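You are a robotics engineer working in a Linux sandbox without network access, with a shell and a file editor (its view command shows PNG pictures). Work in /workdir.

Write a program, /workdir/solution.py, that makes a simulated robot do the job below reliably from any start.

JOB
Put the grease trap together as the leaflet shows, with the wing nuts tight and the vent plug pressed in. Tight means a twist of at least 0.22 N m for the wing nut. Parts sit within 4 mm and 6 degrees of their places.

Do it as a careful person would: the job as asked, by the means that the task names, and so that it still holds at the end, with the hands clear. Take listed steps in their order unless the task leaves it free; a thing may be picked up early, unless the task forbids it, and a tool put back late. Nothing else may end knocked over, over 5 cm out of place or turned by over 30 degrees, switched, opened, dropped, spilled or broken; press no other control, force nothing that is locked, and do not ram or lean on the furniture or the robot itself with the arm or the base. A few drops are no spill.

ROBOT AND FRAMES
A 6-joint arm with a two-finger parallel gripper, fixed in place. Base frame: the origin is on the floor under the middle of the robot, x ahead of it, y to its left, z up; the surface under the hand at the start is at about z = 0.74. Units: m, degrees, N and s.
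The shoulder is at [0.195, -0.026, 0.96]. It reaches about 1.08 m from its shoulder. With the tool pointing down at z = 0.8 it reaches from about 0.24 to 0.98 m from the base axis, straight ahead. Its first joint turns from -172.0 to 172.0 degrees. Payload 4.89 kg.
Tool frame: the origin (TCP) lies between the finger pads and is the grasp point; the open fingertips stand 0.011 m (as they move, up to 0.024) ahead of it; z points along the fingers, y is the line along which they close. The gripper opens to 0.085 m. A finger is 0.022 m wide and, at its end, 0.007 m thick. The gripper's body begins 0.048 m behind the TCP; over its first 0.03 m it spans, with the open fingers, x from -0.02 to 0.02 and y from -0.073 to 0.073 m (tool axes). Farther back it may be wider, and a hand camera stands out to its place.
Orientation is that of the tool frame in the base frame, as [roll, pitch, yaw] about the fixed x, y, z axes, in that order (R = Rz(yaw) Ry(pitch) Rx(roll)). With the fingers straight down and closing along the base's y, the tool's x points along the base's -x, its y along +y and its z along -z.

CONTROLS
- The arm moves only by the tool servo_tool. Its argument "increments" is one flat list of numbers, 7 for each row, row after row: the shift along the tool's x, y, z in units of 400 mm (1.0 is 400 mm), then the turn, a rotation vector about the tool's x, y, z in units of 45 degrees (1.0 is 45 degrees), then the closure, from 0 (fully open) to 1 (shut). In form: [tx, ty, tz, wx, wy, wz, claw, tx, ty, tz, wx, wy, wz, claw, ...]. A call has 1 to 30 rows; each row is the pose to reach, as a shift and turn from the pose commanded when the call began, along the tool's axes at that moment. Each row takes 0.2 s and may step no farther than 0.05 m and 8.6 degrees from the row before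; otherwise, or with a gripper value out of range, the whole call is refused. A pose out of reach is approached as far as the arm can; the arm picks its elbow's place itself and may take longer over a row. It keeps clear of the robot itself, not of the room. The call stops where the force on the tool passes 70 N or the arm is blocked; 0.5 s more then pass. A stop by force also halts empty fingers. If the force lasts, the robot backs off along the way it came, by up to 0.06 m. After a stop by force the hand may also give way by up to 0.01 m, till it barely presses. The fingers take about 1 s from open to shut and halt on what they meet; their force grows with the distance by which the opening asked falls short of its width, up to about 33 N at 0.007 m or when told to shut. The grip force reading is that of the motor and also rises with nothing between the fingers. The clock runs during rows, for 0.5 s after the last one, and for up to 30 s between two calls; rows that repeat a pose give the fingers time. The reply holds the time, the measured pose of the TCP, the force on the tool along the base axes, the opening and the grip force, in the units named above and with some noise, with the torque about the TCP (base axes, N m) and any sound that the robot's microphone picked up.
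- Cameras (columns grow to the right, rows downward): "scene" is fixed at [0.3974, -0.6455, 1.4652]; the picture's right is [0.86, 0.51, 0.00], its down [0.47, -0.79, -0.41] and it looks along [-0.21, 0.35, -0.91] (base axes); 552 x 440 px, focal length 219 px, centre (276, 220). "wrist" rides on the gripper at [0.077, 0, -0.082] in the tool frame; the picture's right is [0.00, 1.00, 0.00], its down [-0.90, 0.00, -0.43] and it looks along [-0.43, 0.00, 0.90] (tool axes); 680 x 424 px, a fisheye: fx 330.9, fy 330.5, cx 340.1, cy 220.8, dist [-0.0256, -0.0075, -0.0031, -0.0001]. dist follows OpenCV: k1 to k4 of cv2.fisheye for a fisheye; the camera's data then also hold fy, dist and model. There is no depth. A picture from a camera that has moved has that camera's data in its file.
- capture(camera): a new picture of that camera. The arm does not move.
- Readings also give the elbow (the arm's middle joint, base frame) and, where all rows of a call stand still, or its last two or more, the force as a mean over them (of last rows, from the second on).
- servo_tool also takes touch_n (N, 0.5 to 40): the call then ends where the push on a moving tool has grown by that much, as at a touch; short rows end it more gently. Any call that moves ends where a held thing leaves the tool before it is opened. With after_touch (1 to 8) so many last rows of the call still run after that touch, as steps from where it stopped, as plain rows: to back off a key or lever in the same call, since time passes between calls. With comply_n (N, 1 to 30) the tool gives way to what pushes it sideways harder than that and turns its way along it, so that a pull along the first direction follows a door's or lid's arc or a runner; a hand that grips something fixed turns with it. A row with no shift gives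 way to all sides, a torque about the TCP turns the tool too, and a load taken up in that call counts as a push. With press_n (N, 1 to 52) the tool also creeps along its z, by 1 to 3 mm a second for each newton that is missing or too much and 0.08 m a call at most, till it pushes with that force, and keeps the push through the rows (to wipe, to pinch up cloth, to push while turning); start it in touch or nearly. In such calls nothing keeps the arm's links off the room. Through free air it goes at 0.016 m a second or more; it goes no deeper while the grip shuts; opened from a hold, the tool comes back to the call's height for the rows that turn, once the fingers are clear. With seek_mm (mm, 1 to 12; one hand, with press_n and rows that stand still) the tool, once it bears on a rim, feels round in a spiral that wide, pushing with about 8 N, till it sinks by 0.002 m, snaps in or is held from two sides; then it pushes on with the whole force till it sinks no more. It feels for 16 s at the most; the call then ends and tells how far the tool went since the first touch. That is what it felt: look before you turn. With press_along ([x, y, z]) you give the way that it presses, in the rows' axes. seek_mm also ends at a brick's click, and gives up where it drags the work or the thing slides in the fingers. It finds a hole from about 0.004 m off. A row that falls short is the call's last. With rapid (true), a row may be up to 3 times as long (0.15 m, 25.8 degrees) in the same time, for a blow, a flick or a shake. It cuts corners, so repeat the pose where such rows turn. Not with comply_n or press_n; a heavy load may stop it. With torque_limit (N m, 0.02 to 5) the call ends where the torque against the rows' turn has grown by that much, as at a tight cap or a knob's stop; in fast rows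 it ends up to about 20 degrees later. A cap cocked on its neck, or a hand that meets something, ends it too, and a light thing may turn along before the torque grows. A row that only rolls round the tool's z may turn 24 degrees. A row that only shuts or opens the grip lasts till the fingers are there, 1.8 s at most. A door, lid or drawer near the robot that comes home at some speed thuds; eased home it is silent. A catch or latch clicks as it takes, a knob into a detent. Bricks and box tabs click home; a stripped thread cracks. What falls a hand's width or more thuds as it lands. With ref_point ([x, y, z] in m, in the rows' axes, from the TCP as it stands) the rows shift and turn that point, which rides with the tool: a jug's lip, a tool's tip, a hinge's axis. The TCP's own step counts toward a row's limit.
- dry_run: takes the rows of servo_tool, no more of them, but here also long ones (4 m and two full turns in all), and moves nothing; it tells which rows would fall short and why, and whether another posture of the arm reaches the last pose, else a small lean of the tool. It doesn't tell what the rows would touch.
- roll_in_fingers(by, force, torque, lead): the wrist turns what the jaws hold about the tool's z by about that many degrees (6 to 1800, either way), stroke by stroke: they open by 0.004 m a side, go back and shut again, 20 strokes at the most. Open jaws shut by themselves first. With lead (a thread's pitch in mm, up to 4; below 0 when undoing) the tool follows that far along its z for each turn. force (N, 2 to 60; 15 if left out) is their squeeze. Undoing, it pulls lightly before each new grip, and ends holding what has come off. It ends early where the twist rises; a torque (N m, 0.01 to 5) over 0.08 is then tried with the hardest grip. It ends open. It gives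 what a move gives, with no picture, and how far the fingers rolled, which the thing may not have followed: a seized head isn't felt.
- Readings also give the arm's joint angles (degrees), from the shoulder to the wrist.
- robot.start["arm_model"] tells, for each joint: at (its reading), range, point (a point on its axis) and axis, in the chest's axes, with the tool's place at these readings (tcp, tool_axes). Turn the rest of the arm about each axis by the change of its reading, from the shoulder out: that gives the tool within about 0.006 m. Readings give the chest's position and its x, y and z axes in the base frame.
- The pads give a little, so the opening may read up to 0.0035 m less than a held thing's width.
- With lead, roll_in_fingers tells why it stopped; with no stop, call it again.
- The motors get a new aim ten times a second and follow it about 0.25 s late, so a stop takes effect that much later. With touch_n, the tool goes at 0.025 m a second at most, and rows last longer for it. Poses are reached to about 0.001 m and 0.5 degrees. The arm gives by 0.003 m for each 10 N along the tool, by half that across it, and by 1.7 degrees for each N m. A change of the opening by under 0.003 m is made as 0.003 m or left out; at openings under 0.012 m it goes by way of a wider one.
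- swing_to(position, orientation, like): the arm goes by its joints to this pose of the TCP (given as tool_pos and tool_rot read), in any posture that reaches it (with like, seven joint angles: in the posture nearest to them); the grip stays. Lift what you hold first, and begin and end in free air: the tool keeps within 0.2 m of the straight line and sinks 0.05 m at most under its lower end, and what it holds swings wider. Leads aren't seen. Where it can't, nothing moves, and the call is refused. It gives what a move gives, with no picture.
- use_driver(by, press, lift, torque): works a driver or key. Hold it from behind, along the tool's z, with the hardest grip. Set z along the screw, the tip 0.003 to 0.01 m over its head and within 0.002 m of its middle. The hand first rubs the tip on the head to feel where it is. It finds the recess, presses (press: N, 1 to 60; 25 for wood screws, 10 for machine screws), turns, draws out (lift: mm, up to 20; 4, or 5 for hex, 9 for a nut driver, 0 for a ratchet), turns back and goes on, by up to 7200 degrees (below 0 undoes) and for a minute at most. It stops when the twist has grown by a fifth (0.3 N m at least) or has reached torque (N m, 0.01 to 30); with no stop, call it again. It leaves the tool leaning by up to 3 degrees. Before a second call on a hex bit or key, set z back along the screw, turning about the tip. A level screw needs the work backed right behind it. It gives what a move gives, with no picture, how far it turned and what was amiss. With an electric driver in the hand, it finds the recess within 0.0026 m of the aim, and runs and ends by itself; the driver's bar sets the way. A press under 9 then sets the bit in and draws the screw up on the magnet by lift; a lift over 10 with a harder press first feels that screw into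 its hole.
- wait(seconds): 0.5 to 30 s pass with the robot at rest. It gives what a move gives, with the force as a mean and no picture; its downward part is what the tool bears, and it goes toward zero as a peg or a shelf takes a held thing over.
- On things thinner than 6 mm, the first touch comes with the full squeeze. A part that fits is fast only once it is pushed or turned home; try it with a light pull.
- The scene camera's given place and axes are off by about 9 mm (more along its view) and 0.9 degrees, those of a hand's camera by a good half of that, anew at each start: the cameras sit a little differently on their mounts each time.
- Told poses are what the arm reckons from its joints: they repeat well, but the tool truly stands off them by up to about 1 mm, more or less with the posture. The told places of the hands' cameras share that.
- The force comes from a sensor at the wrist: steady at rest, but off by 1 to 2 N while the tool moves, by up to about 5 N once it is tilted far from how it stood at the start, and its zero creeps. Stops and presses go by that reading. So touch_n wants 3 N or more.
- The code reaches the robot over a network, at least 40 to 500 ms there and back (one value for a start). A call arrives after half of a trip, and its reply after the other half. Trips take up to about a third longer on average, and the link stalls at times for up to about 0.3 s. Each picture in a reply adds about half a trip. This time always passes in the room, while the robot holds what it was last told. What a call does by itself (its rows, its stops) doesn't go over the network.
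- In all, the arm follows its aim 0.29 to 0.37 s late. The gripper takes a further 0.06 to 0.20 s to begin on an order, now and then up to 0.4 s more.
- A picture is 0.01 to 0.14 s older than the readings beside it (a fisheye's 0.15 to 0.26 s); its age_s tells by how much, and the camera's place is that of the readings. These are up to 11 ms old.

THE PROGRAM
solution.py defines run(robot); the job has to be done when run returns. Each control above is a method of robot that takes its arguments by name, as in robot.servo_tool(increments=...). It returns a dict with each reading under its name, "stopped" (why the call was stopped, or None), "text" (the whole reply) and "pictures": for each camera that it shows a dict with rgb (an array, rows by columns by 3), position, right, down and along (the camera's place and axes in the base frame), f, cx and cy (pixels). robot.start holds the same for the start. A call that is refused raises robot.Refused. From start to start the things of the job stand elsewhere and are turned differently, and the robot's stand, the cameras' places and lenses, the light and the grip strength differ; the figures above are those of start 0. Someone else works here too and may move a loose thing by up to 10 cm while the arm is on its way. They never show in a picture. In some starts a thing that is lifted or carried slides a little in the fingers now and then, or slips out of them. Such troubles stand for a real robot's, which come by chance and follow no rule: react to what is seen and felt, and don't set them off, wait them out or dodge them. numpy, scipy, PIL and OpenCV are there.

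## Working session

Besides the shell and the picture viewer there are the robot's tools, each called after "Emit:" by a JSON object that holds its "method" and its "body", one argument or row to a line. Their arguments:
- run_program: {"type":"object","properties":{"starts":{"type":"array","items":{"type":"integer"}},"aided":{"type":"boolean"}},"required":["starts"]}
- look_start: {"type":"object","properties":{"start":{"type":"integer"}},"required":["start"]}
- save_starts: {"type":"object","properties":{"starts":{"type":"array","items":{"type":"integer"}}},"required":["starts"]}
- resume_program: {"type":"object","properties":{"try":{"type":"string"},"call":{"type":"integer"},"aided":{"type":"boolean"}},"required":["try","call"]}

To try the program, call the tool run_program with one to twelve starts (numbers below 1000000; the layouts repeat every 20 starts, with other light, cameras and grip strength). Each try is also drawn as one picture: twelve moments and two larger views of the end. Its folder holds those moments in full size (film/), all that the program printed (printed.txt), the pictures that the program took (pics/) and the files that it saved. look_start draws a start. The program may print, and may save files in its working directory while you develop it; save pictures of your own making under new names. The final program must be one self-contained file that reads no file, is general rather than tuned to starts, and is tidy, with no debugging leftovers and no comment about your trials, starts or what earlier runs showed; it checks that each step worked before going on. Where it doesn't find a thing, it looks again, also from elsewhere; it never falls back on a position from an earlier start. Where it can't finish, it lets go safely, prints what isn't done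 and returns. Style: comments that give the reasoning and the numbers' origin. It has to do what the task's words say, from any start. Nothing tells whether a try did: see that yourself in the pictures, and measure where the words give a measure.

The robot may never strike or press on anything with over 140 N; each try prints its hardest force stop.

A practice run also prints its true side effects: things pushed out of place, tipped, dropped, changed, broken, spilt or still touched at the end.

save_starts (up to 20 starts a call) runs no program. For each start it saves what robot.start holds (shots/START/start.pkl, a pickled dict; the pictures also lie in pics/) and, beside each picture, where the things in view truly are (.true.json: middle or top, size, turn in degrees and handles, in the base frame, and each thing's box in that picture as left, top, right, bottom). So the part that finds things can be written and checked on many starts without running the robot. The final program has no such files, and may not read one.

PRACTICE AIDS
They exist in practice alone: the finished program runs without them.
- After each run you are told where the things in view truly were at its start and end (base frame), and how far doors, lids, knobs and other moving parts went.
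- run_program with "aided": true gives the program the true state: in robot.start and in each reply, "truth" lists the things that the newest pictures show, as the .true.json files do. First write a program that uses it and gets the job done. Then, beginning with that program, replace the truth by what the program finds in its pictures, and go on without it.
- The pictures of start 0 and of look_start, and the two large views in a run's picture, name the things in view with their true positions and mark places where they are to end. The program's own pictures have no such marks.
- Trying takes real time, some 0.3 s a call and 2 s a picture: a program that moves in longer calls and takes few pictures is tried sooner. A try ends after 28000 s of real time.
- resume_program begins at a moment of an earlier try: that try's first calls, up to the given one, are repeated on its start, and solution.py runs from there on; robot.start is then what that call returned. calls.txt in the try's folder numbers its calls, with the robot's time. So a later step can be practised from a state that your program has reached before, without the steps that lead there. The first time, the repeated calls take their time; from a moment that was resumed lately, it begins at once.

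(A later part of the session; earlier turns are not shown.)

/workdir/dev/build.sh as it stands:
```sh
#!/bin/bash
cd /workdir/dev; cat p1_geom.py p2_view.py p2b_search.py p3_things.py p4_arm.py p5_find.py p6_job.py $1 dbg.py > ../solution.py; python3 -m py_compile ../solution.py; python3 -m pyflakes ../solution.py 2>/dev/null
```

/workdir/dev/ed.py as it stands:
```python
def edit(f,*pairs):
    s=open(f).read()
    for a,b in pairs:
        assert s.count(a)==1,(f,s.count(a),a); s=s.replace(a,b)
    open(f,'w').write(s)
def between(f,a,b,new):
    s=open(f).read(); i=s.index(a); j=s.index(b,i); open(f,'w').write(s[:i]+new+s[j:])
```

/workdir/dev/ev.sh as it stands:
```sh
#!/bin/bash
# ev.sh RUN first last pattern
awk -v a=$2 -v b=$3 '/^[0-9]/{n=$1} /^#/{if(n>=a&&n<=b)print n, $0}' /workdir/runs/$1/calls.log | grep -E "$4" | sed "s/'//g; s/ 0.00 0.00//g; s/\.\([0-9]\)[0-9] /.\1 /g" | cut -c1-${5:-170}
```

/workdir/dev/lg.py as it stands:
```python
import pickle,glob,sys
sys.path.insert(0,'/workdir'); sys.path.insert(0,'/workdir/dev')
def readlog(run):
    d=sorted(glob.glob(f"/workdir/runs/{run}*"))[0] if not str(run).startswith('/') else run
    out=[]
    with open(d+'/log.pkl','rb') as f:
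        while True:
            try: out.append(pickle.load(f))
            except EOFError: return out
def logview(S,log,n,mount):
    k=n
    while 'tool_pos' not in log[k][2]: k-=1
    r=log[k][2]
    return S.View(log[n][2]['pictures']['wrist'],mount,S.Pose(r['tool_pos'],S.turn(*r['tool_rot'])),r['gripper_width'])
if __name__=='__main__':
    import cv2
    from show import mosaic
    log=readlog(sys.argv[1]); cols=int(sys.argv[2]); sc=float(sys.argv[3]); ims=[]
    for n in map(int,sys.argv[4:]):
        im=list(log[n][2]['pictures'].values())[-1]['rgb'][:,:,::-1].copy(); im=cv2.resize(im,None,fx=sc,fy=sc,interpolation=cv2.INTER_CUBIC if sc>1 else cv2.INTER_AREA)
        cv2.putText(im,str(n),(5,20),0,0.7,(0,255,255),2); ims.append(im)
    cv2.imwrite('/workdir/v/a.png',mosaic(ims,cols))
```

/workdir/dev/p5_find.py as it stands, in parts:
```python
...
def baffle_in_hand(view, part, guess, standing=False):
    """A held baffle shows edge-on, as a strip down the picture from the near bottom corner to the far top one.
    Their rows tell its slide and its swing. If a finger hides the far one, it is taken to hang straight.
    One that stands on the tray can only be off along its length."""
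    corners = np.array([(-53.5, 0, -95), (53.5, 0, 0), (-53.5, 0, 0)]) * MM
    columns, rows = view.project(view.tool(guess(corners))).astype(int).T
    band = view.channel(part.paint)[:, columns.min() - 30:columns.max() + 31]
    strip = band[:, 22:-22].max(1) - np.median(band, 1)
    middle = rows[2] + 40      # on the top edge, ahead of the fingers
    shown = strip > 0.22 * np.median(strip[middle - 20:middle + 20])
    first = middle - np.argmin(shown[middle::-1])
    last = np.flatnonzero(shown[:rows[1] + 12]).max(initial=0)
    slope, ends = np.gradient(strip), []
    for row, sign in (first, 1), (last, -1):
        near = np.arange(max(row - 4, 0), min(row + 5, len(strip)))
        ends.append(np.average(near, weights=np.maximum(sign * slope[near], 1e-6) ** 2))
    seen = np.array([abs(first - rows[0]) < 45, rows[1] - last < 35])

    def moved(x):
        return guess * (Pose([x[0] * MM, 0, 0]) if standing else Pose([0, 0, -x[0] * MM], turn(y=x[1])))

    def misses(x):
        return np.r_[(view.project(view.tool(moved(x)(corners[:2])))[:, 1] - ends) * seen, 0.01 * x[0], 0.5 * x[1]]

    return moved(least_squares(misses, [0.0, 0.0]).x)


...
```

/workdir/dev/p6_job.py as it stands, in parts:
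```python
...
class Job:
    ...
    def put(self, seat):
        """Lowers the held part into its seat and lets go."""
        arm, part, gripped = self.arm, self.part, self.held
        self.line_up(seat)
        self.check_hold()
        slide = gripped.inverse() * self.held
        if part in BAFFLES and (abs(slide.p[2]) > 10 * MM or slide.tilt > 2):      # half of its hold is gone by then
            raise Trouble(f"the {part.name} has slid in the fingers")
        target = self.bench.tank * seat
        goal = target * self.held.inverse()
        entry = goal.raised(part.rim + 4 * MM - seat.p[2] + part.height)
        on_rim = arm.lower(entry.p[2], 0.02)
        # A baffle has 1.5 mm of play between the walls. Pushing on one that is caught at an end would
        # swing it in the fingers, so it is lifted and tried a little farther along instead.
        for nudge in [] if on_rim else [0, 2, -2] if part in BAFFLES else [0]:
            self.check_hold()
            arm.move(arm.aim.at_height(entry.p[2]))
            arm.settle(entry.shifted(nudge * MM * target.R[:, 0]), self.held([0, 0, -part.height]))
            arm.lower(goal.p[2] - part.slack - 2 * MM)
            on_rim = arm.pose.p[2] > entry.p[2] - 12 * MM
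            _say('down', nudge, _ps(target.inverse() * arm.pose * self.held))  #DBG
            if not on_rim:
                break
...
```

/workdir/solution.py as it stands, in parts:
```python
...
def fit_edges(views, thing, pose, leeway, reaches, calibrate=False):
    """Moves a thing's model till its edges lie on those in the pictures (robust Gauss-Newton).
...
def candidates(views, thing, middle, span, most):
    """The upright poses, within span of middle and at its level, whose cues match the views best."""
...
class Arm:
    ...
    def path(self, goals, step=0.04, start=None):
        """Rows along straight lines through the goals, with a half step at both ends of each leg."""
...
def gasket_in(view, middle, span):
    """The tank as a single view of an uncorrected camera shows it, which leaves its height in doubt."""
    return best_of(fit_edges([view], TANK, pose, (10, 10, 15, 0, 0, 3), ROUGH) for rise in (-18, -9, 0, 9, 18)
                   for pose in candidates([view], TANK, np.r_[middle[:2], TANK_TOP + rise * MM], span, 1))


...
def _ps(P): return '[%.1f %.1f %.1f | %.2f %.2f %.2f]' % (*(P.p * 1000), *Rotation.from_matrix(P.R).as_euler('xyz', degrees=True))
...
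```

Emit:
{"method": "run_program", "body": {
  "starts": [65,64,60,62,67,70],
  "aided": true
}}

```text
start 65: the program ran to its end; ended at 264 s after 107 calls; force stops 0; side effects: none; picture: runs/018_start65/film.png
truly, at the start (base frame, m): grease trap tank middle [0.646, -0.116, 0.806], turned 173.0 degrees; blue baffle middle [0.809, -0.357, 0.791], turned -2.0 degrees; yellow baffle middle [0.689, -0.352, 0.791], turned -2.0 degrees; green baffle middle [0.749, -0.355, 0.791], turned -2.0 degrees; strainer basket middle [0.605, -0.324, 0.789], turned -92.0 degrees; skimming cup middle [0.601, -0.429, 0.776], turned -92.0 degrees; inlet pipe middle [0.79, -0.476, 0.771], turned -92.0 degrees; outlet pipe middle [0.705, -0.473, 0.786], turned -92.0 degrees; trap lid middle [0.695, 0.346, 0.771], turned 67.0 degrees; wing nut middle [0.558, 0.048, 0.751], turned -116.0 degrees; wing nut middle [0.665, 0.13, 0.754], turned -90.0 degrees; wing nut middle [0.725, 0.13, 0.754], turned -90.0 degrees; wing nut middle [0.785, 0.13, 0.754], turned -90.0 degrees; vent plug middle [0.845, 0.13, 0.758], turned -90.0 degrees; grease trap parts tray middle [0.725, 0.21, 0.748], turned -90.0 degrees
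truly, at the end (base frame, m): grease trap tank middle [0.646, -0.116, 0.806], turned 173.0 degrees; blue baffle middle [0.72, -0.125, 0.797], turned -7.0 degrees; yellow baffle middle [0.649, -0.117, 0.797], turned -7.0 degrees; green baffle middle [0.571, -0.106, 0.797], turned -7.0 degrees; strainer basket middle [0.605, -0.324, 0.789], turned -92.0 degrees; skimming cup middle [0.601, -0.429, 0.776], turned -92.0 degrees; inlet pipe middle [0.79, -0.476, 0.771], turned -92.0 degrees; outlet pipe middle [0.705, -0.473, 0.786], turned -92.0 degrees; trap lid middle [0.695, 0.346, 0.771], turned 67.0 degrees; wing nut middle [0.558, 0.048, 0.751], turned -116.0 degrees; wing nut middle [0.665, 0.13, 0.754], turned -90.0 degrees; wing nut middle [0.725, 0.13, 0.754], turned -90.0 degrees; wing nut middle [0.785, 0.13, 0.754], turned -90.0 degrees; vent plug middle [0.845, 0.13, 0.758], turned -90.0 degrees; grease trap leaflet middle [1.024, -0.138, 0.873], turned -90.0 degrees; grease trap parts tray middle [0.693, -0.398, 0.752], turned -92.0 degrees

start 64: the program ran to its end; ended at 345 s after 161 calls; force stops 0; side effects: none; picture: runs/018_start64/film.png
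truly, at the start (base frame, m): grease trap tank middle [0.586, -0.273, 0.806], turned -5.0 degrees; blue baffle middle [0.719, -0.481, 0.791], turned 23.0 degrees; yellow baffle middle [0.608, -0.527, 0.791], turned 23.0 degrees; green baffle middle [0.664, -0.504, 0.791], turned 23.0 degrees; strainer basket middle [0.52, -0.537, 0.789], turned -67.0 degrees; skimming cup middle [0.561, -0.634, 0.776], turned -67.0 degrees; inlet pipe middle [0.752, -0.597, 0.771], turned -67.0 degrees; outlet pipe middle [0.673, -0.63, 0.786], turned -67.0 degrees; trap lid middle [0.569, 0.14, 0.771], turned 32.0 degrees; wing nut middle [0.524, -0.072, 0.754], turned -149.0 degrees; wing nut middle [0.589, -0.013, 0.754], turned -69.0 degrees; wing nut middle [0.645, 0.008, 0.754], turned -69.0 degrees; wing nut middle [0.701, 0.03, 0.754], turned -69.0 degrees; vent plug middle [0.757, 0.052, 0.758], turned -69.0 degrees
truly, at the end (base frame, m): grease trap tank middle [0.586, -0.273, 0.806], turned -5.0 degrees; blue baffle middle [0.511, -0.268, 0.797], turned -5.0 degrees; yellow baffle middle [0.583, -0.273, 0.797], turned -5.0 degrees; green baffle middle [0.661, -0.278, 0.797], turned -5.0 degrees; strainer basket middle [0.52, -0.537, 0.789], turned -67.0 degrees; skimming cup middle [0.561, -0.634, 0.776], turned -67.0 degrees; inlet pipe middle [0.752, -0.597, 0.771], turned -67.0 degrees; outlet pipe middle [0.673, -0.63, 0.786], turned -67.0 degrees; trap lid middle [0.569, 0.14, 0.771], turned 32.0 degrees; wing nut middle [0.524, -0.072, 0.754], turned -149.0 degrees; wing nut middle [0.589, -0.013, 0.754], turned -69.0 degrees; wing nut middle [0.645, 0.008, 0.754], turned -69.0 degrees; wing nut middle [0.701, 0.03, 0.754], turned -69.0 degrees; vent plug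 middle [0.757, 0.052, 0.758], turned -69.0 degrees; grease trap parts tray middle [0.63, -0.567, 0.752], turned -67.0 degrees

start 60: the program ran to its end; ended at 400 s after 181 calls; force stops 0; side effects: none; picture: runs/018_start60/film.png
truly, at the start (base frame, m): grease trap tank middle [0.356, -0.631, 0.806], turned -137.0 degrees; blue baffle middle [0.22, -0.901, 0.791], turned -51.0 degrees; yellow baffle middle [0.144, -0.808, 0.791], turned -51.0 degrees; green baffle middle [0.182, -0.854, 0.791], turned -51.0 degrees; strainer basket middle [0.109, -0.726, 0.789], turned -141.0 degrees; skimming cup middle [0.028, -0.793, 0.776], turned -141.0 degrees; inlet pipe middle [0.118, -0.965, 0.771], turned -141.0 degrees; outlet pipe middle [0.064, -0.9, 0.786], turned -141.0 degrees; trap lid middle [0.696, -0.358, 0.771], turned 12.0 degrees; wing nut middle [0.352, -0.459, 0.751], turned 45.0 degrees; wing nut middle [0.487, -0.44, 0.754], turned -133.0 degrees; wing nut middle [0.531, -0.481, 0.754], turned -133.0 degrees; wing nut middle [0.574, -0.522, 0.754], turned -133.0 degrees; vent plug middle [0.618, -0.563, 0.758], turned -133.0 degrees; grease trap parts tray middle [0.585, -0.423, 0.748], turned -133.0 degrees
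truly, at the end (base frame, m): grease trap tank middle [0.356, -0.631, 0.806], turned -137.0 degrees; blue baffle middle [0.22, -0.901, 0.791], turned -51.0 degrees; yellow baffle middle [0.192, -0.769, 0.798], turned -51.0 degrees; green baffle middle [0.182, -0.854, 0.791], turned -51.0 degrees; strainer basket middle [0.109, -0.727, 0.789], turned -141.0 degrees; skimming cup middle [0.028, -0.793, 0.776], turned -141.0 degrees; inlet pipe middle [0.118, -0.965, 0.771], turned -141.0 degrees; outlet pipe middle [0.064, -0.9, 0.786], turned -141.0 degrees; trap lid middle [0.696, -0.358, 0.771], turned 12.0 degrees; wing nut middle [0.352, -0.459, 0.751], turned 45.0 degrees; vent plug middle [0.618, -0.563, 0.758], turned -133.0 degrees; grease trap parts tray middle [0.112, -0.841, 0.752], turned -141.0 degrees

start 62: the program ran to its end; ended at 636 s after 258 calls; force stops 0; side effects: none; picture: runs/018_start62/film.png
truly, at the start (base frame, m): grease trap tank middle [0.528, 0.494, 0.806], turned 51.0 degrees; blue baffle middle [0.842, 0.399, 0.791], turned 47.0 degrees; yellow baffle middle [0.76, 0.311, 0.791], turned 47.0 degrees; green baffle middle [0.801, 0.355, 0.791], turned 47.0 degrees; strainer basket middle [0.684, 0.266, 0.789], turned -43.0 degrees; skimming cup middle [0.761, 0.194, 0.776], turned -43.0 degrees; inlet pipe middle [0.919, 0.307, 0.771], turned -43.0 degrees; outlet pipe middle [0.862, 0.244, 0.786], turned -43.0 degrees; trap lid middle [0.316, 0.838, 0.771], turned -156.0 degrees; wing nut middle [0.359, 0.507, 0.751], turned 83.0 degrees; wing nut middle [0.368, 0.621, 0.754], turned -45.0 degrees; wing nut middle [0.411, 0.663, 0.754], turned -45.0 degrees; wing nut middle [0.453, 0.706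, 0.754], turned -45.0 degrees; vent plug middle [0.495, 0.748, 0.758], turned -45.0 degrees
truly, at the end (base frame, m): grease trap tank middle [0.528, 0.494, 0.806], turned 51.0 degrees; blue baffle middle [0.842, 0.399, 0.791], turned 47.0 degrees; yellow baffle middle [0.525, 0.493, 0.797], turned 51.0 degrees; green baffle middle [0.573, 0.554, 0.803], turned 51.0 degrees; strainer basket middle [0.684, 0.266, 0.789], turned -43.0 degrees; skimming cup middle [0.761, 0.194, 0.776], turned -43.0 degrees; inlet pipe middle [0.92, 0.307, 0.771], turned -43.0 degrees; outlet pipe middle [0.862, 0.244, 0.786], turned -43.0 degrees; trap lid middle [0.316, 0.838, 0.771], turned -156.0 degrees; wing nut middle [0.359, 0.507, 0.751], turned 83.0 degrees; wing nut middle [0.368, 0.621, 0.754], turned -45.0 degrees; wing nut middle [0.411, 0.663, 0.754], turned -45.0 degrees; wing nut middle [0.453, 0.706, 0.754], turned -45.0 degrees; vent plug middle [0.495, 0.748, 0.758], turned -45.0 degrees; grease trap leaflet middle [0.847, 0.661, 0.873], turned -43.0 degrees; grease trap parts tray middle [0.354, 0.72, 0.748], turned -45.0 degrees

start 67: the program ran to its end; ended at 261 s after 111 calls; force stops 0; side effects: none; picture: runs/018_start67/film.png
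truly, at the start (base frame, m): grease trap tank middle [0.656, -0.209, 0.806], turned -26.0 degrees; blue baffle middle [0.795, -0.472, 0.791], turned 11.0 degrees; yellow baffle middle [0.678, -0.495, 0.791], turned 11.0 degrees; green baffle middle [0.737, -0.484, 0.791], turned 11.0 degrees; strainer basket middle [0.59, -0.487, 0.789], turned -79.0 degrees; skimming cup middle [0.61, -0.59, 0.776], turned -79.0 degrees; inlet pipe middle [0.804, -0.592, 0.771], turned -79.0 degrees; outlet pipe middle [0.721, -0.609, 0.786], turned -79.0 degrees; trap lid middle [0.785, 0.187, 0.771], turned 19.0 degrees; wing nut middle [0.465, 0.012, 0.751], turned 29.0 degrees; wing nut middle [0.665, 0.03, 0.754], turned -90.0 degrees; wing nut middle [0.725, 0.03, 0.754], turned -90.0 degrees; wing nut middle [0.785, 0.03, 0.754], turned -90.0 degrees; vent plug middle [0.845, 0.03, 0.758], turned -90.0 degrees
truly, at the end (base frame, m): grease trap tank middle [0.656, -0.209, 0.806], turned -26.0 degrees; blue baffle middle [0.589, -0.176, 0.797], turned -26.0 degrees; yellow baffle middle [0.654, -0.206, 0.797], turned -26.0 degrees; green baffle middle [0.724, -0.241, 0.797], turned -26.0 degrees; strainer basket middle [0.59, -0.487, 0.789], turned -79.0 degrees; skimming cup middle [0.61, -0.59, 0.776], turned -79.0 degrees; inlet pipe middle [0.804, -0.592, 0.771], turned -79.0 degrees; outlet pipe middle [0.721, -0.609, 0.786], turned -79.0 degrees; trap lid middle [0.785, 0.187, 0.771], turned 19.0 degrees; wing nut middle [0.465, 0.012, 0.751], turned 29.0 degrees; wing nut middle [0.665, 0.03, 0.754], turned -90.0 degrees; wing nut middle [0.725, 0.03, 0.754], turned -90.0 degrees; wing nut middle [0.785, 0.03, 0.754], turned -90.0 degrees; vent plug middle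 [0.845, 0.03, 0.758], turned -90.0 degrees; grease trap parts tray middle [0.725, 0.11, 0.748], turned -90.0 degrees

start 70: the program ran to its end; ended at 294 s after 117 calls; force stops 0; side effects: none; picture: runs/018_start70/film.png
truly, at the start (base frame, m): grease trap tank middle [0.557, 0.006, 0.806], turned 9.0 degrees; blue baffle middle [0.668, -0.232, 0.791], turned 8.0 degrees; yellow baffle middle [0.549, -0.247, 0.791], turned 8.0 degrees; green baffle middle [0.608, -0.24, 0.791], turned 8.0 degrees; strainer basket middle [0.461, -0.234, 0.789], turned -82.0 degrees; skimming cup middle [0.475, -0.338, 0.776], turned -82.0 degrees; inlet pipe middle [0.669, -0.352, 0.771], turned -82.0 degrees; outlet pipe middle [0.585, -0.364, 0.786], turned -82.0 degrees; trap lid middle [0.565, 0.389, 0.771], turned -9.0 degrees; wing nut middle [0.485, 0.188, 0.754], turned -160.0 degrees; wing nut middle [0.555, 0.234, 0.754], turned -89.0 degrees; wing nut middle [0.615, 0.236, 0.754], turned -89.0 degrees; wing nut middle [0.675, 0.237, 0.754], turned -89.0 degrees; vent plug middle [0.735, 0.239, 0.758], turned -89.0 degrees; grease trap parts tray middle [0.613, 0.316, 0.748], turned -89.0 degrees
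truly, at the end (base frame, m): grease trap tank middle [0.557, 0.006, 0.806], turned 9.0 degrees; blue baffle middle [0.482, -0.006, 0.797], turned 9.0 degrees; yellow baffle middle [0.553, 0.005, 0.797], turned 9.0 degrees; green baffle middle [0.63, 0.017, 0.797], turned 8.0 degrees; strainer basket middle [0.461, -0.234, 0.789], turned -82.0 degrees; skimming cup middle [0.475, -0.338, 0.776], turned -82.0 degrees; inlet pipe middle [0.669, -0.352, 0.771], turned -82.0 degrees; outlet pipe middle [0.585, -0.364, 0.786], turned -82.0 degrees; trap lid middle [0.565, 0.389, 0.771], turned -9.0 degrees; wing nut middle [0.485, 0.188, 0.754], turned -160.0 degrees; wing nut middle [0.555, 0.234, 0.754], turned -89.0 degrees; wing nut middle [0.615, 0.236, 0.754], turned -89.0 degrees; wing nut middle [0.675, 0.237, 0.754], turned -89.0 degrees; vent plug middle [0.735, 0.239, 0.758], turned -89.0 degrees; grease trap parts tray middle [0.56, -0.291, 0.752], turned -82.0 degrees; grease trap parts tray middle [0.613, 0.316, 0.748], turned -89.0 degrees
```

```bash
cd /workdir/dev; for r in 65 64 67 70 60 62; do echo "== $r"; ./ev.sh 018_start$r 15 2000 "DROP|SLID|TROUBLE|DONE|stood|feel|slide|down|gripped|truth-est|sought" 110 | awk '/truth-est/{if(p)printf "   %s\n", substr($0, index($0,"[")); p=0; next} {if(p)printf "\n"; printf "%s", $0; p=($0 ~ /slide|gripped/); if(!p) printf "\n"}' | sed 's/ yellow baffle//; s/ green baffle//; s/ blue baffle//' | head -42; done
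```

```text
== 65
22 # gripped [0.0 0.0 -1.1 | 0.0 -0.0 0.00] 0.0   [-1. -0.  1.] yaw 0 tilt 0 est tilt 0
28 # SLID 13.115646476805582 -1.5
30 # slide [-0.0 0.0 -11.9 | 0.0 1.6 0.00]   [-0. -1.  1.] yaw -0 tilt 2 est tilt 2
31 # TROUBLE the has slid in the fingers
35 # stood [1.4 0.9 -12.9 | -0.3 -0.3 0.14]
39 # gripped [0.0 0.0 -1.4 | 0.0 -0.4 0.00] 0.0   [-1. -1.  1.] yaw 0 tilt 0 est tilt 0
42 # slide [0.0 0.0 0.1 | 0.0 -0.0 0.00]   [-2. -1.  2.] yaw -0 tilt 0 est tilt 0
50 # down 0 [-0.3 0.7 -0.9 | 0.1 -0.0 0.01]
53 # feel 0.2
53 # DONE
61 # gripped [-0.0 0.0 -0.8 | 0.0 0.0 0.00] 0.0   [-1.  0.  1.] yaw 0 tilt 0 est tilt 0
67 # SLID 9.884501434885474 1.5
69 # slide [0.0 0.0 -9.6 | 0.0 -1.4 0.00]   [-1. -1.  1.] yaw 0 tilt 2 est tilt 1
74 # down 0 [0.1 0.4 101.1 | 0.0 -0.0 0.26]
78 # down 2 [1.5 0.2 102.9 | 0.0 -0.0 0.26]
82 # down -2 [-1.6 0.4 -0.6 | 0.0 0.0 0.26]
85 # feel 0.1
85 # DONE
93 # gripped [0.0 0.0 -0.3 | 0.0 -0.0 0.00] 0.0   [-1.  0.  0.] yaw 0 tilt 0 est tilt 0
96 # slide [0.0 0.0 -0.5 | 0.0 -0.2 0.00]   [-1.  0.  1.] yaw -0 tilt 0 est tilt 0
100 # DROP -3
100 # TROUBLE the slipped out
105 # feel 0.2
105 # DONE
== 64
22 # gripped [-0.0 0.0 -0.5 | 0.0 0.1 0.00] 0.0   [1. 1. 0.] yaw -0 tilt 0 est tilt 0
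28 # SLID 9.03160275376581 -1.5
30 # slide [0.0 0.0 -8.6 | 0.0 1.7 0.00]   [1. 1. 1.] yaw -0 tilt 2 est tilt 2
35 # down 0 [0.3 0.5 101.9 | -0.0 0.0 0.13]
38 # down 2 [2.4 0.6 104.0 | 0.0 0.0 0.13]
42 # down -2 [-1.3 0.4 0.1 | 0.0 0.1 0.13]
45 # feel -0.1
45 # DONE
53 # gripped [0.0 0.0 0.4 | 0.0 0.0 0.00] 0.0   [0. 1. 1.] yaw -0 tilt 0 est tilt 1
59 # SLID 12.436988554194727 -1.5
61 # slide [0.0 0.0 -12.5 | 0.0 0.7 0.00]   [ 0.  1. -0.] yaw -0 tilt 1 est tilt 1
62 # TROUBLE the has slid in the fingers
66 # stood [0.5 0.5 -12.1 | 0.0 -0.3 0.06]
70 # gripped [0.1 0.0 4.5 | 0.0 1.4 0.00] 0.0   [2. 1. 1.] yaw 0 tilt 0 est tilt 0
73 # slide [-0.0 0.0 0.4 | 0.0 0.0 0.00]   [1. 1. 0.] yaw -0 tilt 0 est tilt 0
78 # down 0 [-0.2 0.1 103.6 | 0.0 -0.0 -0.04]
81 # down 2 [1.8 0.2 103.6 | 0.0 -0.1 -0.04]
84 # down -2 [-1.7 -0.0 101.2 | 0.0 -0.1 -0.04]
84 # TROUBLE the didnt go into its place
88 # stood [-1.5 0.0 7.8 | -0.2 -0.1 0.06]
92 # gripped [0.1 0.0 4.1 | 0.0 1.4 0.00] 0.0   [ 2.  1. -0.] yaw 0 tilt 0 est tilt 0
95 # slide [0.0 0.0 -0.8 | 0.0 -0.0 0.00]   [1. 1. 1.] yaw -0 tilt 0 est tilt 0
101 # down 0 [-0.1 0.8 101.1 | -0.2 -0.1 0.15]
105 # down 2 [2.2 0.9 102.9 | -0.3 -0.1 0.15]
111 # down -2 [-2.4 0.8 2.7 | -0.0 -0.1 0.05]
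114 # feel -0.1
114 # DONE
122 # gripped [0.0 0.0 0.9 | 0.0 0.3 0.00] 0.0   [ 0.  1. -1.] yaw -0 tilt 0 est tilt 0
128 # SLID 15.693144468825528 1.5
130 # slide [0.1 0.0 -17.6 | 0.0 -1.2 0.00]   [-0.  1.  2.] yaw -0 tilt 1 est tilt 1
131 # TROUBLE the has slid in the fingers
135 # stood [-1.7 0.4 -15.5 | -0.3 -0.2 0.12]
139 # gripped [0.3 0.0 6.7 | 0.0 2.1 0.00] 0.0   [ 2.  1. -0.] yaw 0 tilt 0 est tilt 0
142 # slide [0.0 0.0 0.0 | 0.0 0.0 0.00]   [2. 1. 0.] yaw -0 tilt 0 est tilt 0
147 # down 0 [-0.1 0.3 104.5 | -0.1 0.1 0.24]
151 # down 2 [1.9 0.4 104.3 | -0.1 0.1 0.24]
156 # down -2 [-1.9 0.4 4.7 | -0.1 0.1 0.14]
159 # feel -0.3
159 # DONE
== 67
22 # gripped [-0.0 0.0 0.0 | 0.0 -0.2 0.00] 0.0   [-0. -1.  1.] yaw 0 tilt 0 est tilt 0
25 # slide [-0.0 0.0 -0.0 | 0.0 -0.0 0.00]   [-0. -0.  0.] yaw -0 tilt 0 est tilt 0
29 # DROP 3
29 # TROUBLE the slipped out
34 # feel 0.1
34 # DONE
42 # gripped [0.0 0.0 -0.6 | 0.0 -0.0 0.00] 0.0   [-1. -1.  2.] yaw -0 tilt 0 est tilt 0
48 # SLID 15.43773883476492 1.5
50 # slide [-0.0 0.0 -15.0 | 0.0 -1.3 0.00]   [ 0. -0.  1.] yaw -0 tilt 2 est tilt 1
51 # TROUBLE the has slid in the fingers
55 # stood [-1.6 -0.2 -14.7 | -0.2 0.1 0.09]
59 # gripped [0.0 0.0 -0.8 | 0.0 -0.2 0.00] 0.0   [-0. -1.  1.] yaw -0 tilt 0 est tilt 0
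62 # slide [-0.0 0.0 -5.5 | 0.0 0.4 0.00]   [ 1. -1.  0.] yaw -0 tilt 0 est tilt 0
69 # down 0 [0.9 0.2 -0.2 | -0.2 0.1 -0.05]
72 # feel 0.0
72 # DONE
80 # gripped [0.0 0.0 -0.3 | 0.0 -0.2 0.00] 0.0   [ 0. -1.  1.] yaw -0 tilt 0 est tilt 0
86 # SLID 15.066037606121984 4.0
88 # slide [-0.0 0.0 -15.2 | 0.0 -4.2 0.00]   [ 0. -0.  0.] yaw -0 tilt 4 est tilt 4
89 # TROUBLE the has slid in the fingers
93 # stood [0.3 -1.7 -16.8 | -0.5 0.3 0.11]
97 # gripped [0.0 0.0 2.5 | 0.0 0.8 0.00] 0.0   [ 0. -1.  1.] yaw 0 tilt 0 est tilt 0
100 # slide [-0.0 0.0 0.8 | 0.0 -0.1 0.00]   [ 1. -0. -0.] yaw -0 tilt 0 est tilt 0
106 # down 0 [-0.1 0.1 4.7 | -0.1 0.1 0.06]
109 # feel 0.2
109 # DONE
== 70
50 # gripped [0.0 0.0 -0.6 | 0.0 -0.2 0.00] 0.0   [-1.  0.  1.] yaw 0 tilt 0 est tilt 1
56 # SLID 5.513167902759572 0.0
58 # slide [-0.0 0.0 -5.4 | 0.0 -0.0 0.00]   [-1. -0.  0.] yaw 0 tilt 0 est tilt 0
63 # down 0 [-0.8 0.3 58.8 | -0.2 -0.1 -0.25]
63 # TROUBLE the slipped out
68 # feel 0.1
68 # DONE
76 # gripped [0.0 0.0 -0.7 | 0.0 -0.0 0.00] 0.0   [-0. -0.  2.] yaw 0 tilt 0 est tilt 0
79 # slide [-0.0 0.0 0.4 | 0.0 0.0 0.00]   [-1. -0.  1.] yaw 0 tilt 0 est tilt 0
83 # DROP -3
83 # TROUBLE the slipped out
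88 # feel 0.1
88 # DONE
96 # gripped [0.0 0.0 -1.0 | 0.0 -0.1 0.00] 0.0   [ 0. -0.  1.] yaw 0 tilt 0 est tilt 0
102 # SLID 5.897521723429841 0.0
104 # slide [-0.0 0.0 -5.7 | 0.0 0.0 0.00]   [-0. -0.  1.] yaw 0 tilt 0 est tilt 0
112 # down 0 [0.2 1.0 -0.7 | -0.2 0.0 -0.19]
115 # feel 0.0
115 # DONE
== 60
22 # gripped [0.0 0.0 0.5 | 0.0 0.0 0.00] 0.0   [-1.  1. -0.] yaw -0 tilt 0 est tilt 0
25 # slide [-0.0 0.0 0.3 | 0.0 0.0 0.00]   [0. 1. 0.] yaw -0 tilt 0 est tilt 0
29 # DROP -3
29 # TROUBLE the slipped out
33 # feel 95.8
33 # TROUBLE the isnt seated
39 # gripped [-44.5 0.0 246.9 | 0.0 -10.2 0.00] 0.0   [ -2.   1. -24.] yaw -0 tilt 43 est tilt 0
43 # stood [-0.2 0.4 -47.5 | -0.3 -0.1 -0.33]
47 # gripped [0.0 0.0 0.0 | 0.00] 0.0   [-50.   0.   6.] yaw 0 tilt 7 est tilt 0
50 # slide [0.0 0.0 0.0 | 0.00]   [-49.   1.   6.] yaw -0 tilt 7 est tilt 0
55 # down 0 [-0.1 -0.0 97.6 | -0.0 0.1 -0.10]
58 # down 2 [2.0 -0.1 96.8 | 0.1 0.1 -0.10]
61 # down -2 [-1.6 -0.4 97.1 | -0.0 0.0 -0.10]
61 # TROUBLE the didnt go into its place
65 # stood [-0.2 0.6 7.8 | -0.1 0.0 -0.03]
69 # gripped [0.0 0.0 0.0 | 0.00] 0.0   [-50.   0.   6.] yaw -0 tilt 7 est tilt 0
72 # slide [0.0 0.0 0.0 | 0.00]   [-49.   1.   6.] yaw -0 tilt 7 est tilt 0
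77 # down 0 [-0.2 0.1 97.7 | -0.0 -0.0 -0.15]
80 # down 2 [1.7 0.1 97.0 | -0.0 -0.0 -0.15]
83 # down -2 [-1.3 -0.2 97.4 | -0.0 -0.0 -0.15]
83 # TROUBLE the didnt go into its place
87 # stood [-0.2 0.5 9.4 | -0.1 0.2 -0.13]
91 # gripped [0.0 0.0 0.0 | 0.00] 0.0   [-52.   0.   6.] yaw -0 tilt 7 est tilt 0
94 # slide [0.0 0.0 0.0 | 0.00]   [-50.   0.   7.] yaw -0 tilt 7 est tilt 0
99 # down 0 [-0.3 0.1 97.2 | -0.0 0.0 -0.10]
103 # down 2 [2.0 -0.3 96.5 | -0.0 0.0 -0.10]
108 # down -2 [-2.3 -0.1 96.7 | -0.0 -0.1 -0.10]
108 # TROUBLE the didnt go into its place
112 # stood [-0.3 -0.1 8.2 | -0.2 0.2 -0.33]
116 # gripped [0.0 0.0 0.0 | 0.00] 0.0   [-53.   1.   7.] yaw 0 tilt 7 est tilt 0
119 # slide [0.0 0.0 0.0 | 0.00]   [-51.   1.   6.] yaw -0 tilt 7 est tilt 0
124 # down 0 [0.1 0.3 97.7 | -0.0 0.1 -0.27]
127 # down 2 [2.3 0.2 97.2 | -0.0 0.1 -0.27]
132 # down -2 [-1.3 0.5 97.3 | -0.0 0.1 -0.27]
132 # TROUBLE the didnt go into its place
136 # stood [0.1 0.6 9.4 | -0.1 0.1 -0.23]
140 # gripped [0.0 0.0 0.0 | 0.00] 0.0   [-53.   0.   7.] yaw -0 tilt 7 est tilt 0
143 # slide [0.0 0.0 0.0 | 0.00]   [-52.   1.   6.] yaw -0 tilt 7 est tilt 0
148 # down 0 [-0.4 0.0 96.9 | 0.1 0.2 0.15]
151 # down 2 [2.6 -0.1 95.4 | 0.1 0.2 0.15]
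152 # sought [6.2 0.9 89.0 | -0.2 2.2 0.75]
152 # TROUBLE the didnt go into its place
== 62
22 # gripped [0.0 0.0 -1.2 | 0.0 -0.1 0.00] 0.0   [ 0. -1.  2.] yaw -0 tilt 0 est tilt 1
28 # SLID 7.427121141984367 -4.0
30 # slide [-0.1 0.0 -7.3 | 0.0 3.4 0.00]   [ 0. -1.  1.] yaw -0 tilt 4 est tilt 3
31 # TROUBLE the has slid in the fingers
35 # stood [0.5 1.3 -9.6 | 0.0 -0.8 -0.14]
39 # gripped [0.0 0.0 -1.1 | 0.0 -0.3 0.00] 0.0   [ 0. -0.  1.] yaw -0 tilt 0 est tilt 0
42 # slide [0.0 0.0 0.1 | 0.0 0.0 0.00]   [-0. -0.  1.] yaw 0 tilt 0 est tilt 0
48 # down 0 [-0.5 0.2 -0.9 | -0.0 -0.0 -0.22]
51 # feel -0.2
51 # DONE
59 # gripped [0.0 0.0 -0.4 | 0.0 -0.0 0.00] 0.0   [ 0. -1.  0.] yaw -0 tilt 0 est tilt 0
62 # slide [0.0 0.0 0.2 | 0.0 -0.0 0.00]   [0. 0. 1.] yaw 0 tilt 0 est tilt 0
66 # DROP 3
66 # TROUBLE the slipped out
72 # feel 11.2
72 # TROUBLE the isnt seated
78 # gripped [7.0 0.0 21.3 | 0.0 18.0 0.00] 0.0   [-6. -0. -5.] yaw 0 tilt 90 est tilt 0
82 # stood [-0.3 0.0 -11.0 | -0.4 0.1 -0.11]
86 # gripped [0.2 0.0 -6.0 | 0.0 -2.0 0.00] 0.0   [-8. -1.  6.] yaw -0 tilt 90 est tilt 0
89 # slide [-0.0 0.0 0.1 | 0.0 0.0 0.00]   [-8. -1.  7.] yaw -0 tilt 90 est tilt 0
95 # down 0 [-0.1 0.7 103.8 | -0.1 0.1 -0.03]
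99 # down 2 [2.0 -0.0 4.2 | -0.1 0.0 -0.03]
103 # feel 11.3
103 # TROUBLE the isnt seated
109 # gripped [7.0 0.0 21.0 | 0.0 18.4 0.00] 0.0   [-5. -0. -5.] yaw -0 tilt 90 est tilt 0
113 # stood [-0.1 0.5 -11.4 | -0.2 0.1 -0.11]
117 # gripped [0.1 0.0 -4.4 | 0.0 -1.5 0.00] 0.0   [-7. -1.  6.] yaw -0 tilt 90 est tilt 0
120 # slide [-0.0 0.0 0.1 | 0.0 0.0 0.00]   [-7. -0.  7.] yaw 0 tilt 90 est tilt 0
125 # down 0 [0.1 -0.3 103.6 | 0.1 0.2 -0.20]
131 # down 2 [2.9 0.1 5.0 | 0.1 0.1 -0.20]
135 # feel 11.4
135 # TROUBLE the isnt seated
141 # gripped [6.7 0.0 20.7 | 0.0 18.0 0.00] 0.0   [-4. -1. -5.] yaw 0 tilt 90 est tilt 0
145 # stood [-0.1 0.5 -12.2 | -0.4 0.3 0.19]
149 # gripped [0.1 0.0 -3.5 | 0.0 -1.1 0.00] 0.0   [-7. -1.  7.] yaw -0 tilt 90 est tilt 0
152 # slide [-0.0 0.0 -0.2 | 0.0 -0.0 0.00]   [-7. -0.  7.] yaw -0 tilt 90 est tilt 0
157 # down 0 [0.1 0.2 101.5 | -0.1 0.3 0.07]
161 # down 2 [1.9 0.4 4.9 | -0.1 0.2 0.07]
165 # feel 11.2
165 # TROUBLE the isnt seated
171 # gripped [6.8 0.0 20.7 | 0.0 18.1 0.00] 0.0   [-5. -1. -5.] yaw -0 tilt 90 est tilt 0
175 # stood [-0.2 0.2 -11.7 | 0.0 0.2 0.09]
```

```bash
cd /workdir/dev; cat > e10.py <<'EOF'
from ed import *
edit('p5_find.py',
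('rows[1] - last < 35])', 'rows[1] - last < 35 and not standing])'),
('[0.0, 0.0]).x)', '[0.0, 0.0], bounds=(-25, 25)).x)'))
edit('p6_job.py', ('slide.tilt > 2)', 'slide.tilt > 1)'), ('[0, 2, -2] if', '[0, 2, -2, 4, -4] if'))
EOF
python e10.py; ./build.sh; ./ev.sh 018_start70 0 50 . 200; cat strip.py
```

```text
 # tank? ([554.9 -5.1 846.8 | 8.44], (0.99), 196)
2 # tank above ([565.9 2.9 854.4 | 8.61], (1.0), 196)
14 # tank [555.8 5.3 853.0 | 9.02] 0.7 936 [(0.01224), (-0.00637), (-0.00504), (0.00146), (-0.02352), (-0.01472)]
14 # facing cup ring 0.3 0.17
14 # tank? ([554.9 -5.1 846.8 | 8.44], (0.99), 196)
16 # tank above ([565.6 3.1 854.6 | 8.63], (1.0), 196)
28 # tank [555.8 5.2 853.0 | 9.03] 0.6 938 [(0.01216), (-0.00695), (-0.00521), (-0.00032), (-0.02391), (-0.01348)]
28 # facing cup ring 0.4 0.17
28 # tank? ([554.9 -5.1 846.8 | 8.44], (0.99), 196)
30 # tank above ([565.9 3.1 854.4 | 8.63], (1.0), 196)
42 # tank [555.9 5.3 853.0 | 8.69] 0.9 935 [(0.0029), (-0.00652), (-0.00022), (0.00901), (-0.00229), (-0.00161)]
42 # facing cup ring 0.5 0.18
42 # matches yellow baffle [([548.0 -247.9 840.7 | 0.3 -0.0 97.41], (0.87), 543), ([545.0 -221.6 840.3 | 0.3 0.0 96.37], (0.41), 593), ([550.9 -269.1 839.6 | 2.1 -0.0 97.82], (0.51), 504)]
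42 # matches green baffle [([607.7 -240.0 838.8 | -0.3 0.0 97.64], (0.87), 573), ([603.8 -215.6 839.3 | -1.1 0.0 98.08], (0.53), 616), ([609.6 -255.3 838.9 | -1.1 0.0 97.65], (0.63), 543)]
42 # matches blue baffle [([667.5 -231.9 838.4 | -0.1 0.0 97.79], (0.95), 582), ([670.5 -249.5 837.4 | 0.0 0.0 97.95], (0.53), 556)]
42 # matches strainer basket [([460.5 -234.5 833.8 | 7.69], (0.95), 345), ([458.4 -218.3 833.6 | 7.33], (0.51), 369), ([442.1 -237.0 833.7 | 7.72], (0.48), 356)]
42 # matches skimming cup [([474.6 -338.6 809.4 | 0.00], (0.96), 458)]
42 # matches outlet pipe [([584.0 -364.2 827.9 | 0.00], (0.98), 192), ([441.5 -225.2 828.3 | 0.00], (0.4), 216)]
42 # matches inlet pipe [([668.1 -352.8 797.6 | 0.00], (1.0), 192)]
42 # matches lid [([563.6 389.0 756.3 | -1.0 -0.8 171.13], (0.8), 622)]
42 # matches wing nut [([554.3 233.7 755.9 | 91.67], (0.9), 307), ([614.4 235.2 756.3 | 91.83], (0.91), 312), ([674.7 236.8 755.9 | 90.89], (0.88), 323), ([483.4 187.3 757.6 | 19.47], (0.79), 394), ([
42 # matches vent plug [([733.7 238.4 769.9 | 0.00], (0.94), 448), ([1005.0 -255.1 769.3 | 0.00], (0.43), 180), ([733.7 238.4 769.9 | 0.00], (0.92), 448)]
42 # plan yellow baffle cost 2.2 tilt 0 j6 41
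44 # matches yellow baffle [([548.3 -248.1 838.8 | 0.1 -0.0 97.63], (0.89), 138)]
44 # plan yellow baffle cost 2.1 tilt 0 j6 41
46 # near [548.3 -248.1 838.8 | 0.1 -0.0 97.63] [548.5 -248.1 838.3 | -0.3 0.0 -82.36] 0 0 1.0 138
46 #    truth-est [-1.  1.  0.] yaw 0 tilt 0 est tilt 0
50 # gripped [0.0 0.0 -0.6 | 0.0 -0.2 0.00] 0.0
50 #    truth-est [-1.  0.  1.] yaw 0 tilt 0 est tilt 1
def baffle_in_hand(view, part, guess):
    """A held baffle shows edge-on, as a strip down the picture. The strip begins at the near bottom corner,
    which tells the swing. Unless a finger hides it, it ends at the far top corner, which tells the slide."""
    corners = np.array([(-53.5, 0, -95), (53.5, 0, 0), (-53.5, 0, 0)]) * MM
    columns, rows = view.project(view.tool(guess(corners))).astype(int).T
    band = view.channel(part.paint)[:, columns.min() - 30:columns.max() + 31]
    strip = band[:, 22:-22].max(1) - np.median(band, 1)
    middle = rows[2] + 40      # on the top edge, ahead of the fingers
    shown = strip > 0.22 * np.median(strip[middle - 20:middle + 20])
    first = middle - np.argmin(shown[middle::-1])
    last = np.flatnonzero(shown[:rows[1] + 12]).max(initial=0)
    slope, ends = np.gradient(strip), []
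    for row, sign in (first, 1), (last, -1):
        near = np.arange(max(row - 4, 0), min(row + 5, len(strip)))
        ends.append(np.average(near, weights=np.maximum(sign * slope[near], 1e-6) ** 2))
    seen = np.array([abs(first - rows[0]) < 45, rows[1] - last < 35])

    def moved(x):
        return guess * Pose([0, 0, -x[0] * MM], turn(y=x[1]))

    def misses(x):
        return np.r_[(view.project(view.tool(moved(x)(corners[:2])))[:, 1] - ends) * seen, 0.1 * x[0], 0.02 * x[1]]

    return moved(least_squares(misses, [0.0, 0.0]).x)
```

```bash
cd /workdir/dev; for r in /workdir/runs/01[2-8]*; do echo -n "$(basename $r): "; grep "^# tank \[" $r/calls.log | awk '{printf "%s ", $10}'; grep "^# facing cup" $r/calls.log | awk '{printf "(%s %s) ", $5,$6}'; echo; done | paste - - - | cut -c1-200; cat > t31.py <<'EOF'
import sys, numpy as np
sys.path.insert(0,'/workdir'); sys.path.insert(0,'/workdir/dev')
import solution as S
from lg import *
S._say=lambda *a:None
log=readlog(sys.argv[1])
caps=[n for n,(name,kw,d) in enumerate(log) if name=='capture']
for a0 in range(int(sys.argv[2])):
    ns=caps[7*a0:7*a0+7]; mount=np.zeros(6)
    vs=[logview(S,log,n,mount) for n in ns]
    top=S.gasket_in(vs[0],np.array(log[ns[0]-1][2]['tool_pos']),0.25); print('top',S._ps(top.pose),top.support)
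    for v in vs[3:5]:
        for rise in (-18,-9,0,9,18):
            for pose in S.candidates([v],S.TANK,np.r_[top.pose.p[:2],S.TANK_TOP+rise*1e-3],S.MOVED,1):
                f=S.fit_edges([v],S.TANK,pose,(10,10,15,0,0,3),S.ROUGH); print('  ',rise,S._ps(f.pose),round(f.support,2),f.count)
        print()
EOF
python t31.py 018_start70 1; python lg.py 018_start70 2 1 8 10
```

```text
012_start20: 0.98 (0.16 0.62) 	012_start22: 0.99 (0.55 0.21) 	012_start23: 0.98 (0.16 0.55) 
012_start27: 0.99 (0.2 0.56) 	012_start32: 0.99 (0.19 0.65) 	012_start33: 0.98 (0.19 0.43) 
012_start34: 0.98 (0.13 0.56) 	012_start35: 0.97 (0.65 0.14) 	012_start36: 0.98 (0.19 0.63) 
012_start37: 0.97 (0.59 0.18) 	012_start38: 0.98 (0.17 0.65) 	012_start39: 0.99 (0.68 0.1) 
013_start1: 0.98 (0.69 0.09) 	013_start10: 0.98 (0.64 0.19) 	013_start15: 0.97 (0.54 0.18) 
013_start20: 0.98 (0.18 0.64) 	013_start22: 0.99 (0.57 0.25) 	013_start32: 0.99 (0.19 0.64) 
014_start10: 0.99 (0.62 0.16) 	014_start16: 0.96 (0.2 0.61) 	014_start18: 0.98 (0.1 0.67) 
014_start22: 0.99 (0.54 0.22) 	014_start32: 0.99 (0.19 0.67) 	014_start4: 0.98 (0.23 0.56) 
015_start14: 0.98 (0.13 0.47) 	015_start16: 0.97 (0.2 0.6) 	015_start18: 0.99 (0.11 0.7) 
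015_start22: 0.99 (0.59 0.22) 	015_start32: 0.99 (0.2 0.67) 	016_start41: 0.99 (0.79 0.11) 
016_start44: 0.98 (0.2 0.54) 	016_start45: 0.99 (0.7 0.13) 	016_start46: 0.99 (0.58 0.19) 
016_start48: 0.98 (0.14 0.5) 	016_start49: 0.98 (0.16 0.63) 	016_start51: 0.98 (0.51 0.15) 
016_start53: 0.98 (0.16 0.48) 	016_start54: 0.98 (0.17 0.53) 	016_start56: 0.98 (0.18 0.64) 
016_start58: 0.98 (0.12 0.65) 	016_start59: 0.98 (0.69 0.13) 	017_start64: 0.98 (0.22 0.56) 
017_start65: 0.98 (0.68 0.2) 	017_start66: 0.98 (0.55 0.17) 	017_start68: 0.98 (0.16 0.68) 
018_start60: 0.97 (0.14 0.63) 	018_start62: 0.98 (0.57 0.12) 	018_start64: 0.98 (0.2 0.51) 
018_start65: 0.98 (0.69 0.18) 	018_start67: 0.98 (0.11 0.44) 	018_start70: 0.73 0.69 0.98 (0.36 0.17) (0.45 0.17) (0.53 0.18) 
top [565.9 2.9 854.4 | 0.00 0.00 8.61] 1.0
   -18 [556.7 11.6 842.2 | 0.00 0.00 8.58] 0.95 164
   -9 [560.4 13.3 848.2 | 0.00 0.00 8.60] 0.76 163
   0 [556.7 13.8 853.9 | 0.00 0.00 8.58] 0.96 161
   9 [564.1 17.2 865.2 | 0.00 0.00 8.58] 0.76 160
   18 [569.4 19.6 873.1 | 0.00 0.00 8.59] 0.57 155

   -18 [545.1 -11.1 838.2 | 0.00 0.00 8.65] 0.85 160
   -9 [551.1 -2.7 848.2 | 0.00 0.00 8.58] 0.74 168
   0 [555.3 -3.3 853.9 | 0.00 0.00 8.60] 0.96 163
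   9 [563.8 -4.8 865.3 | 0.00 0.00 8.60] 0.79 160
   18 [563.8 -4.8 865.4 | 0.00 0.00 8.60] 0.79 160
```

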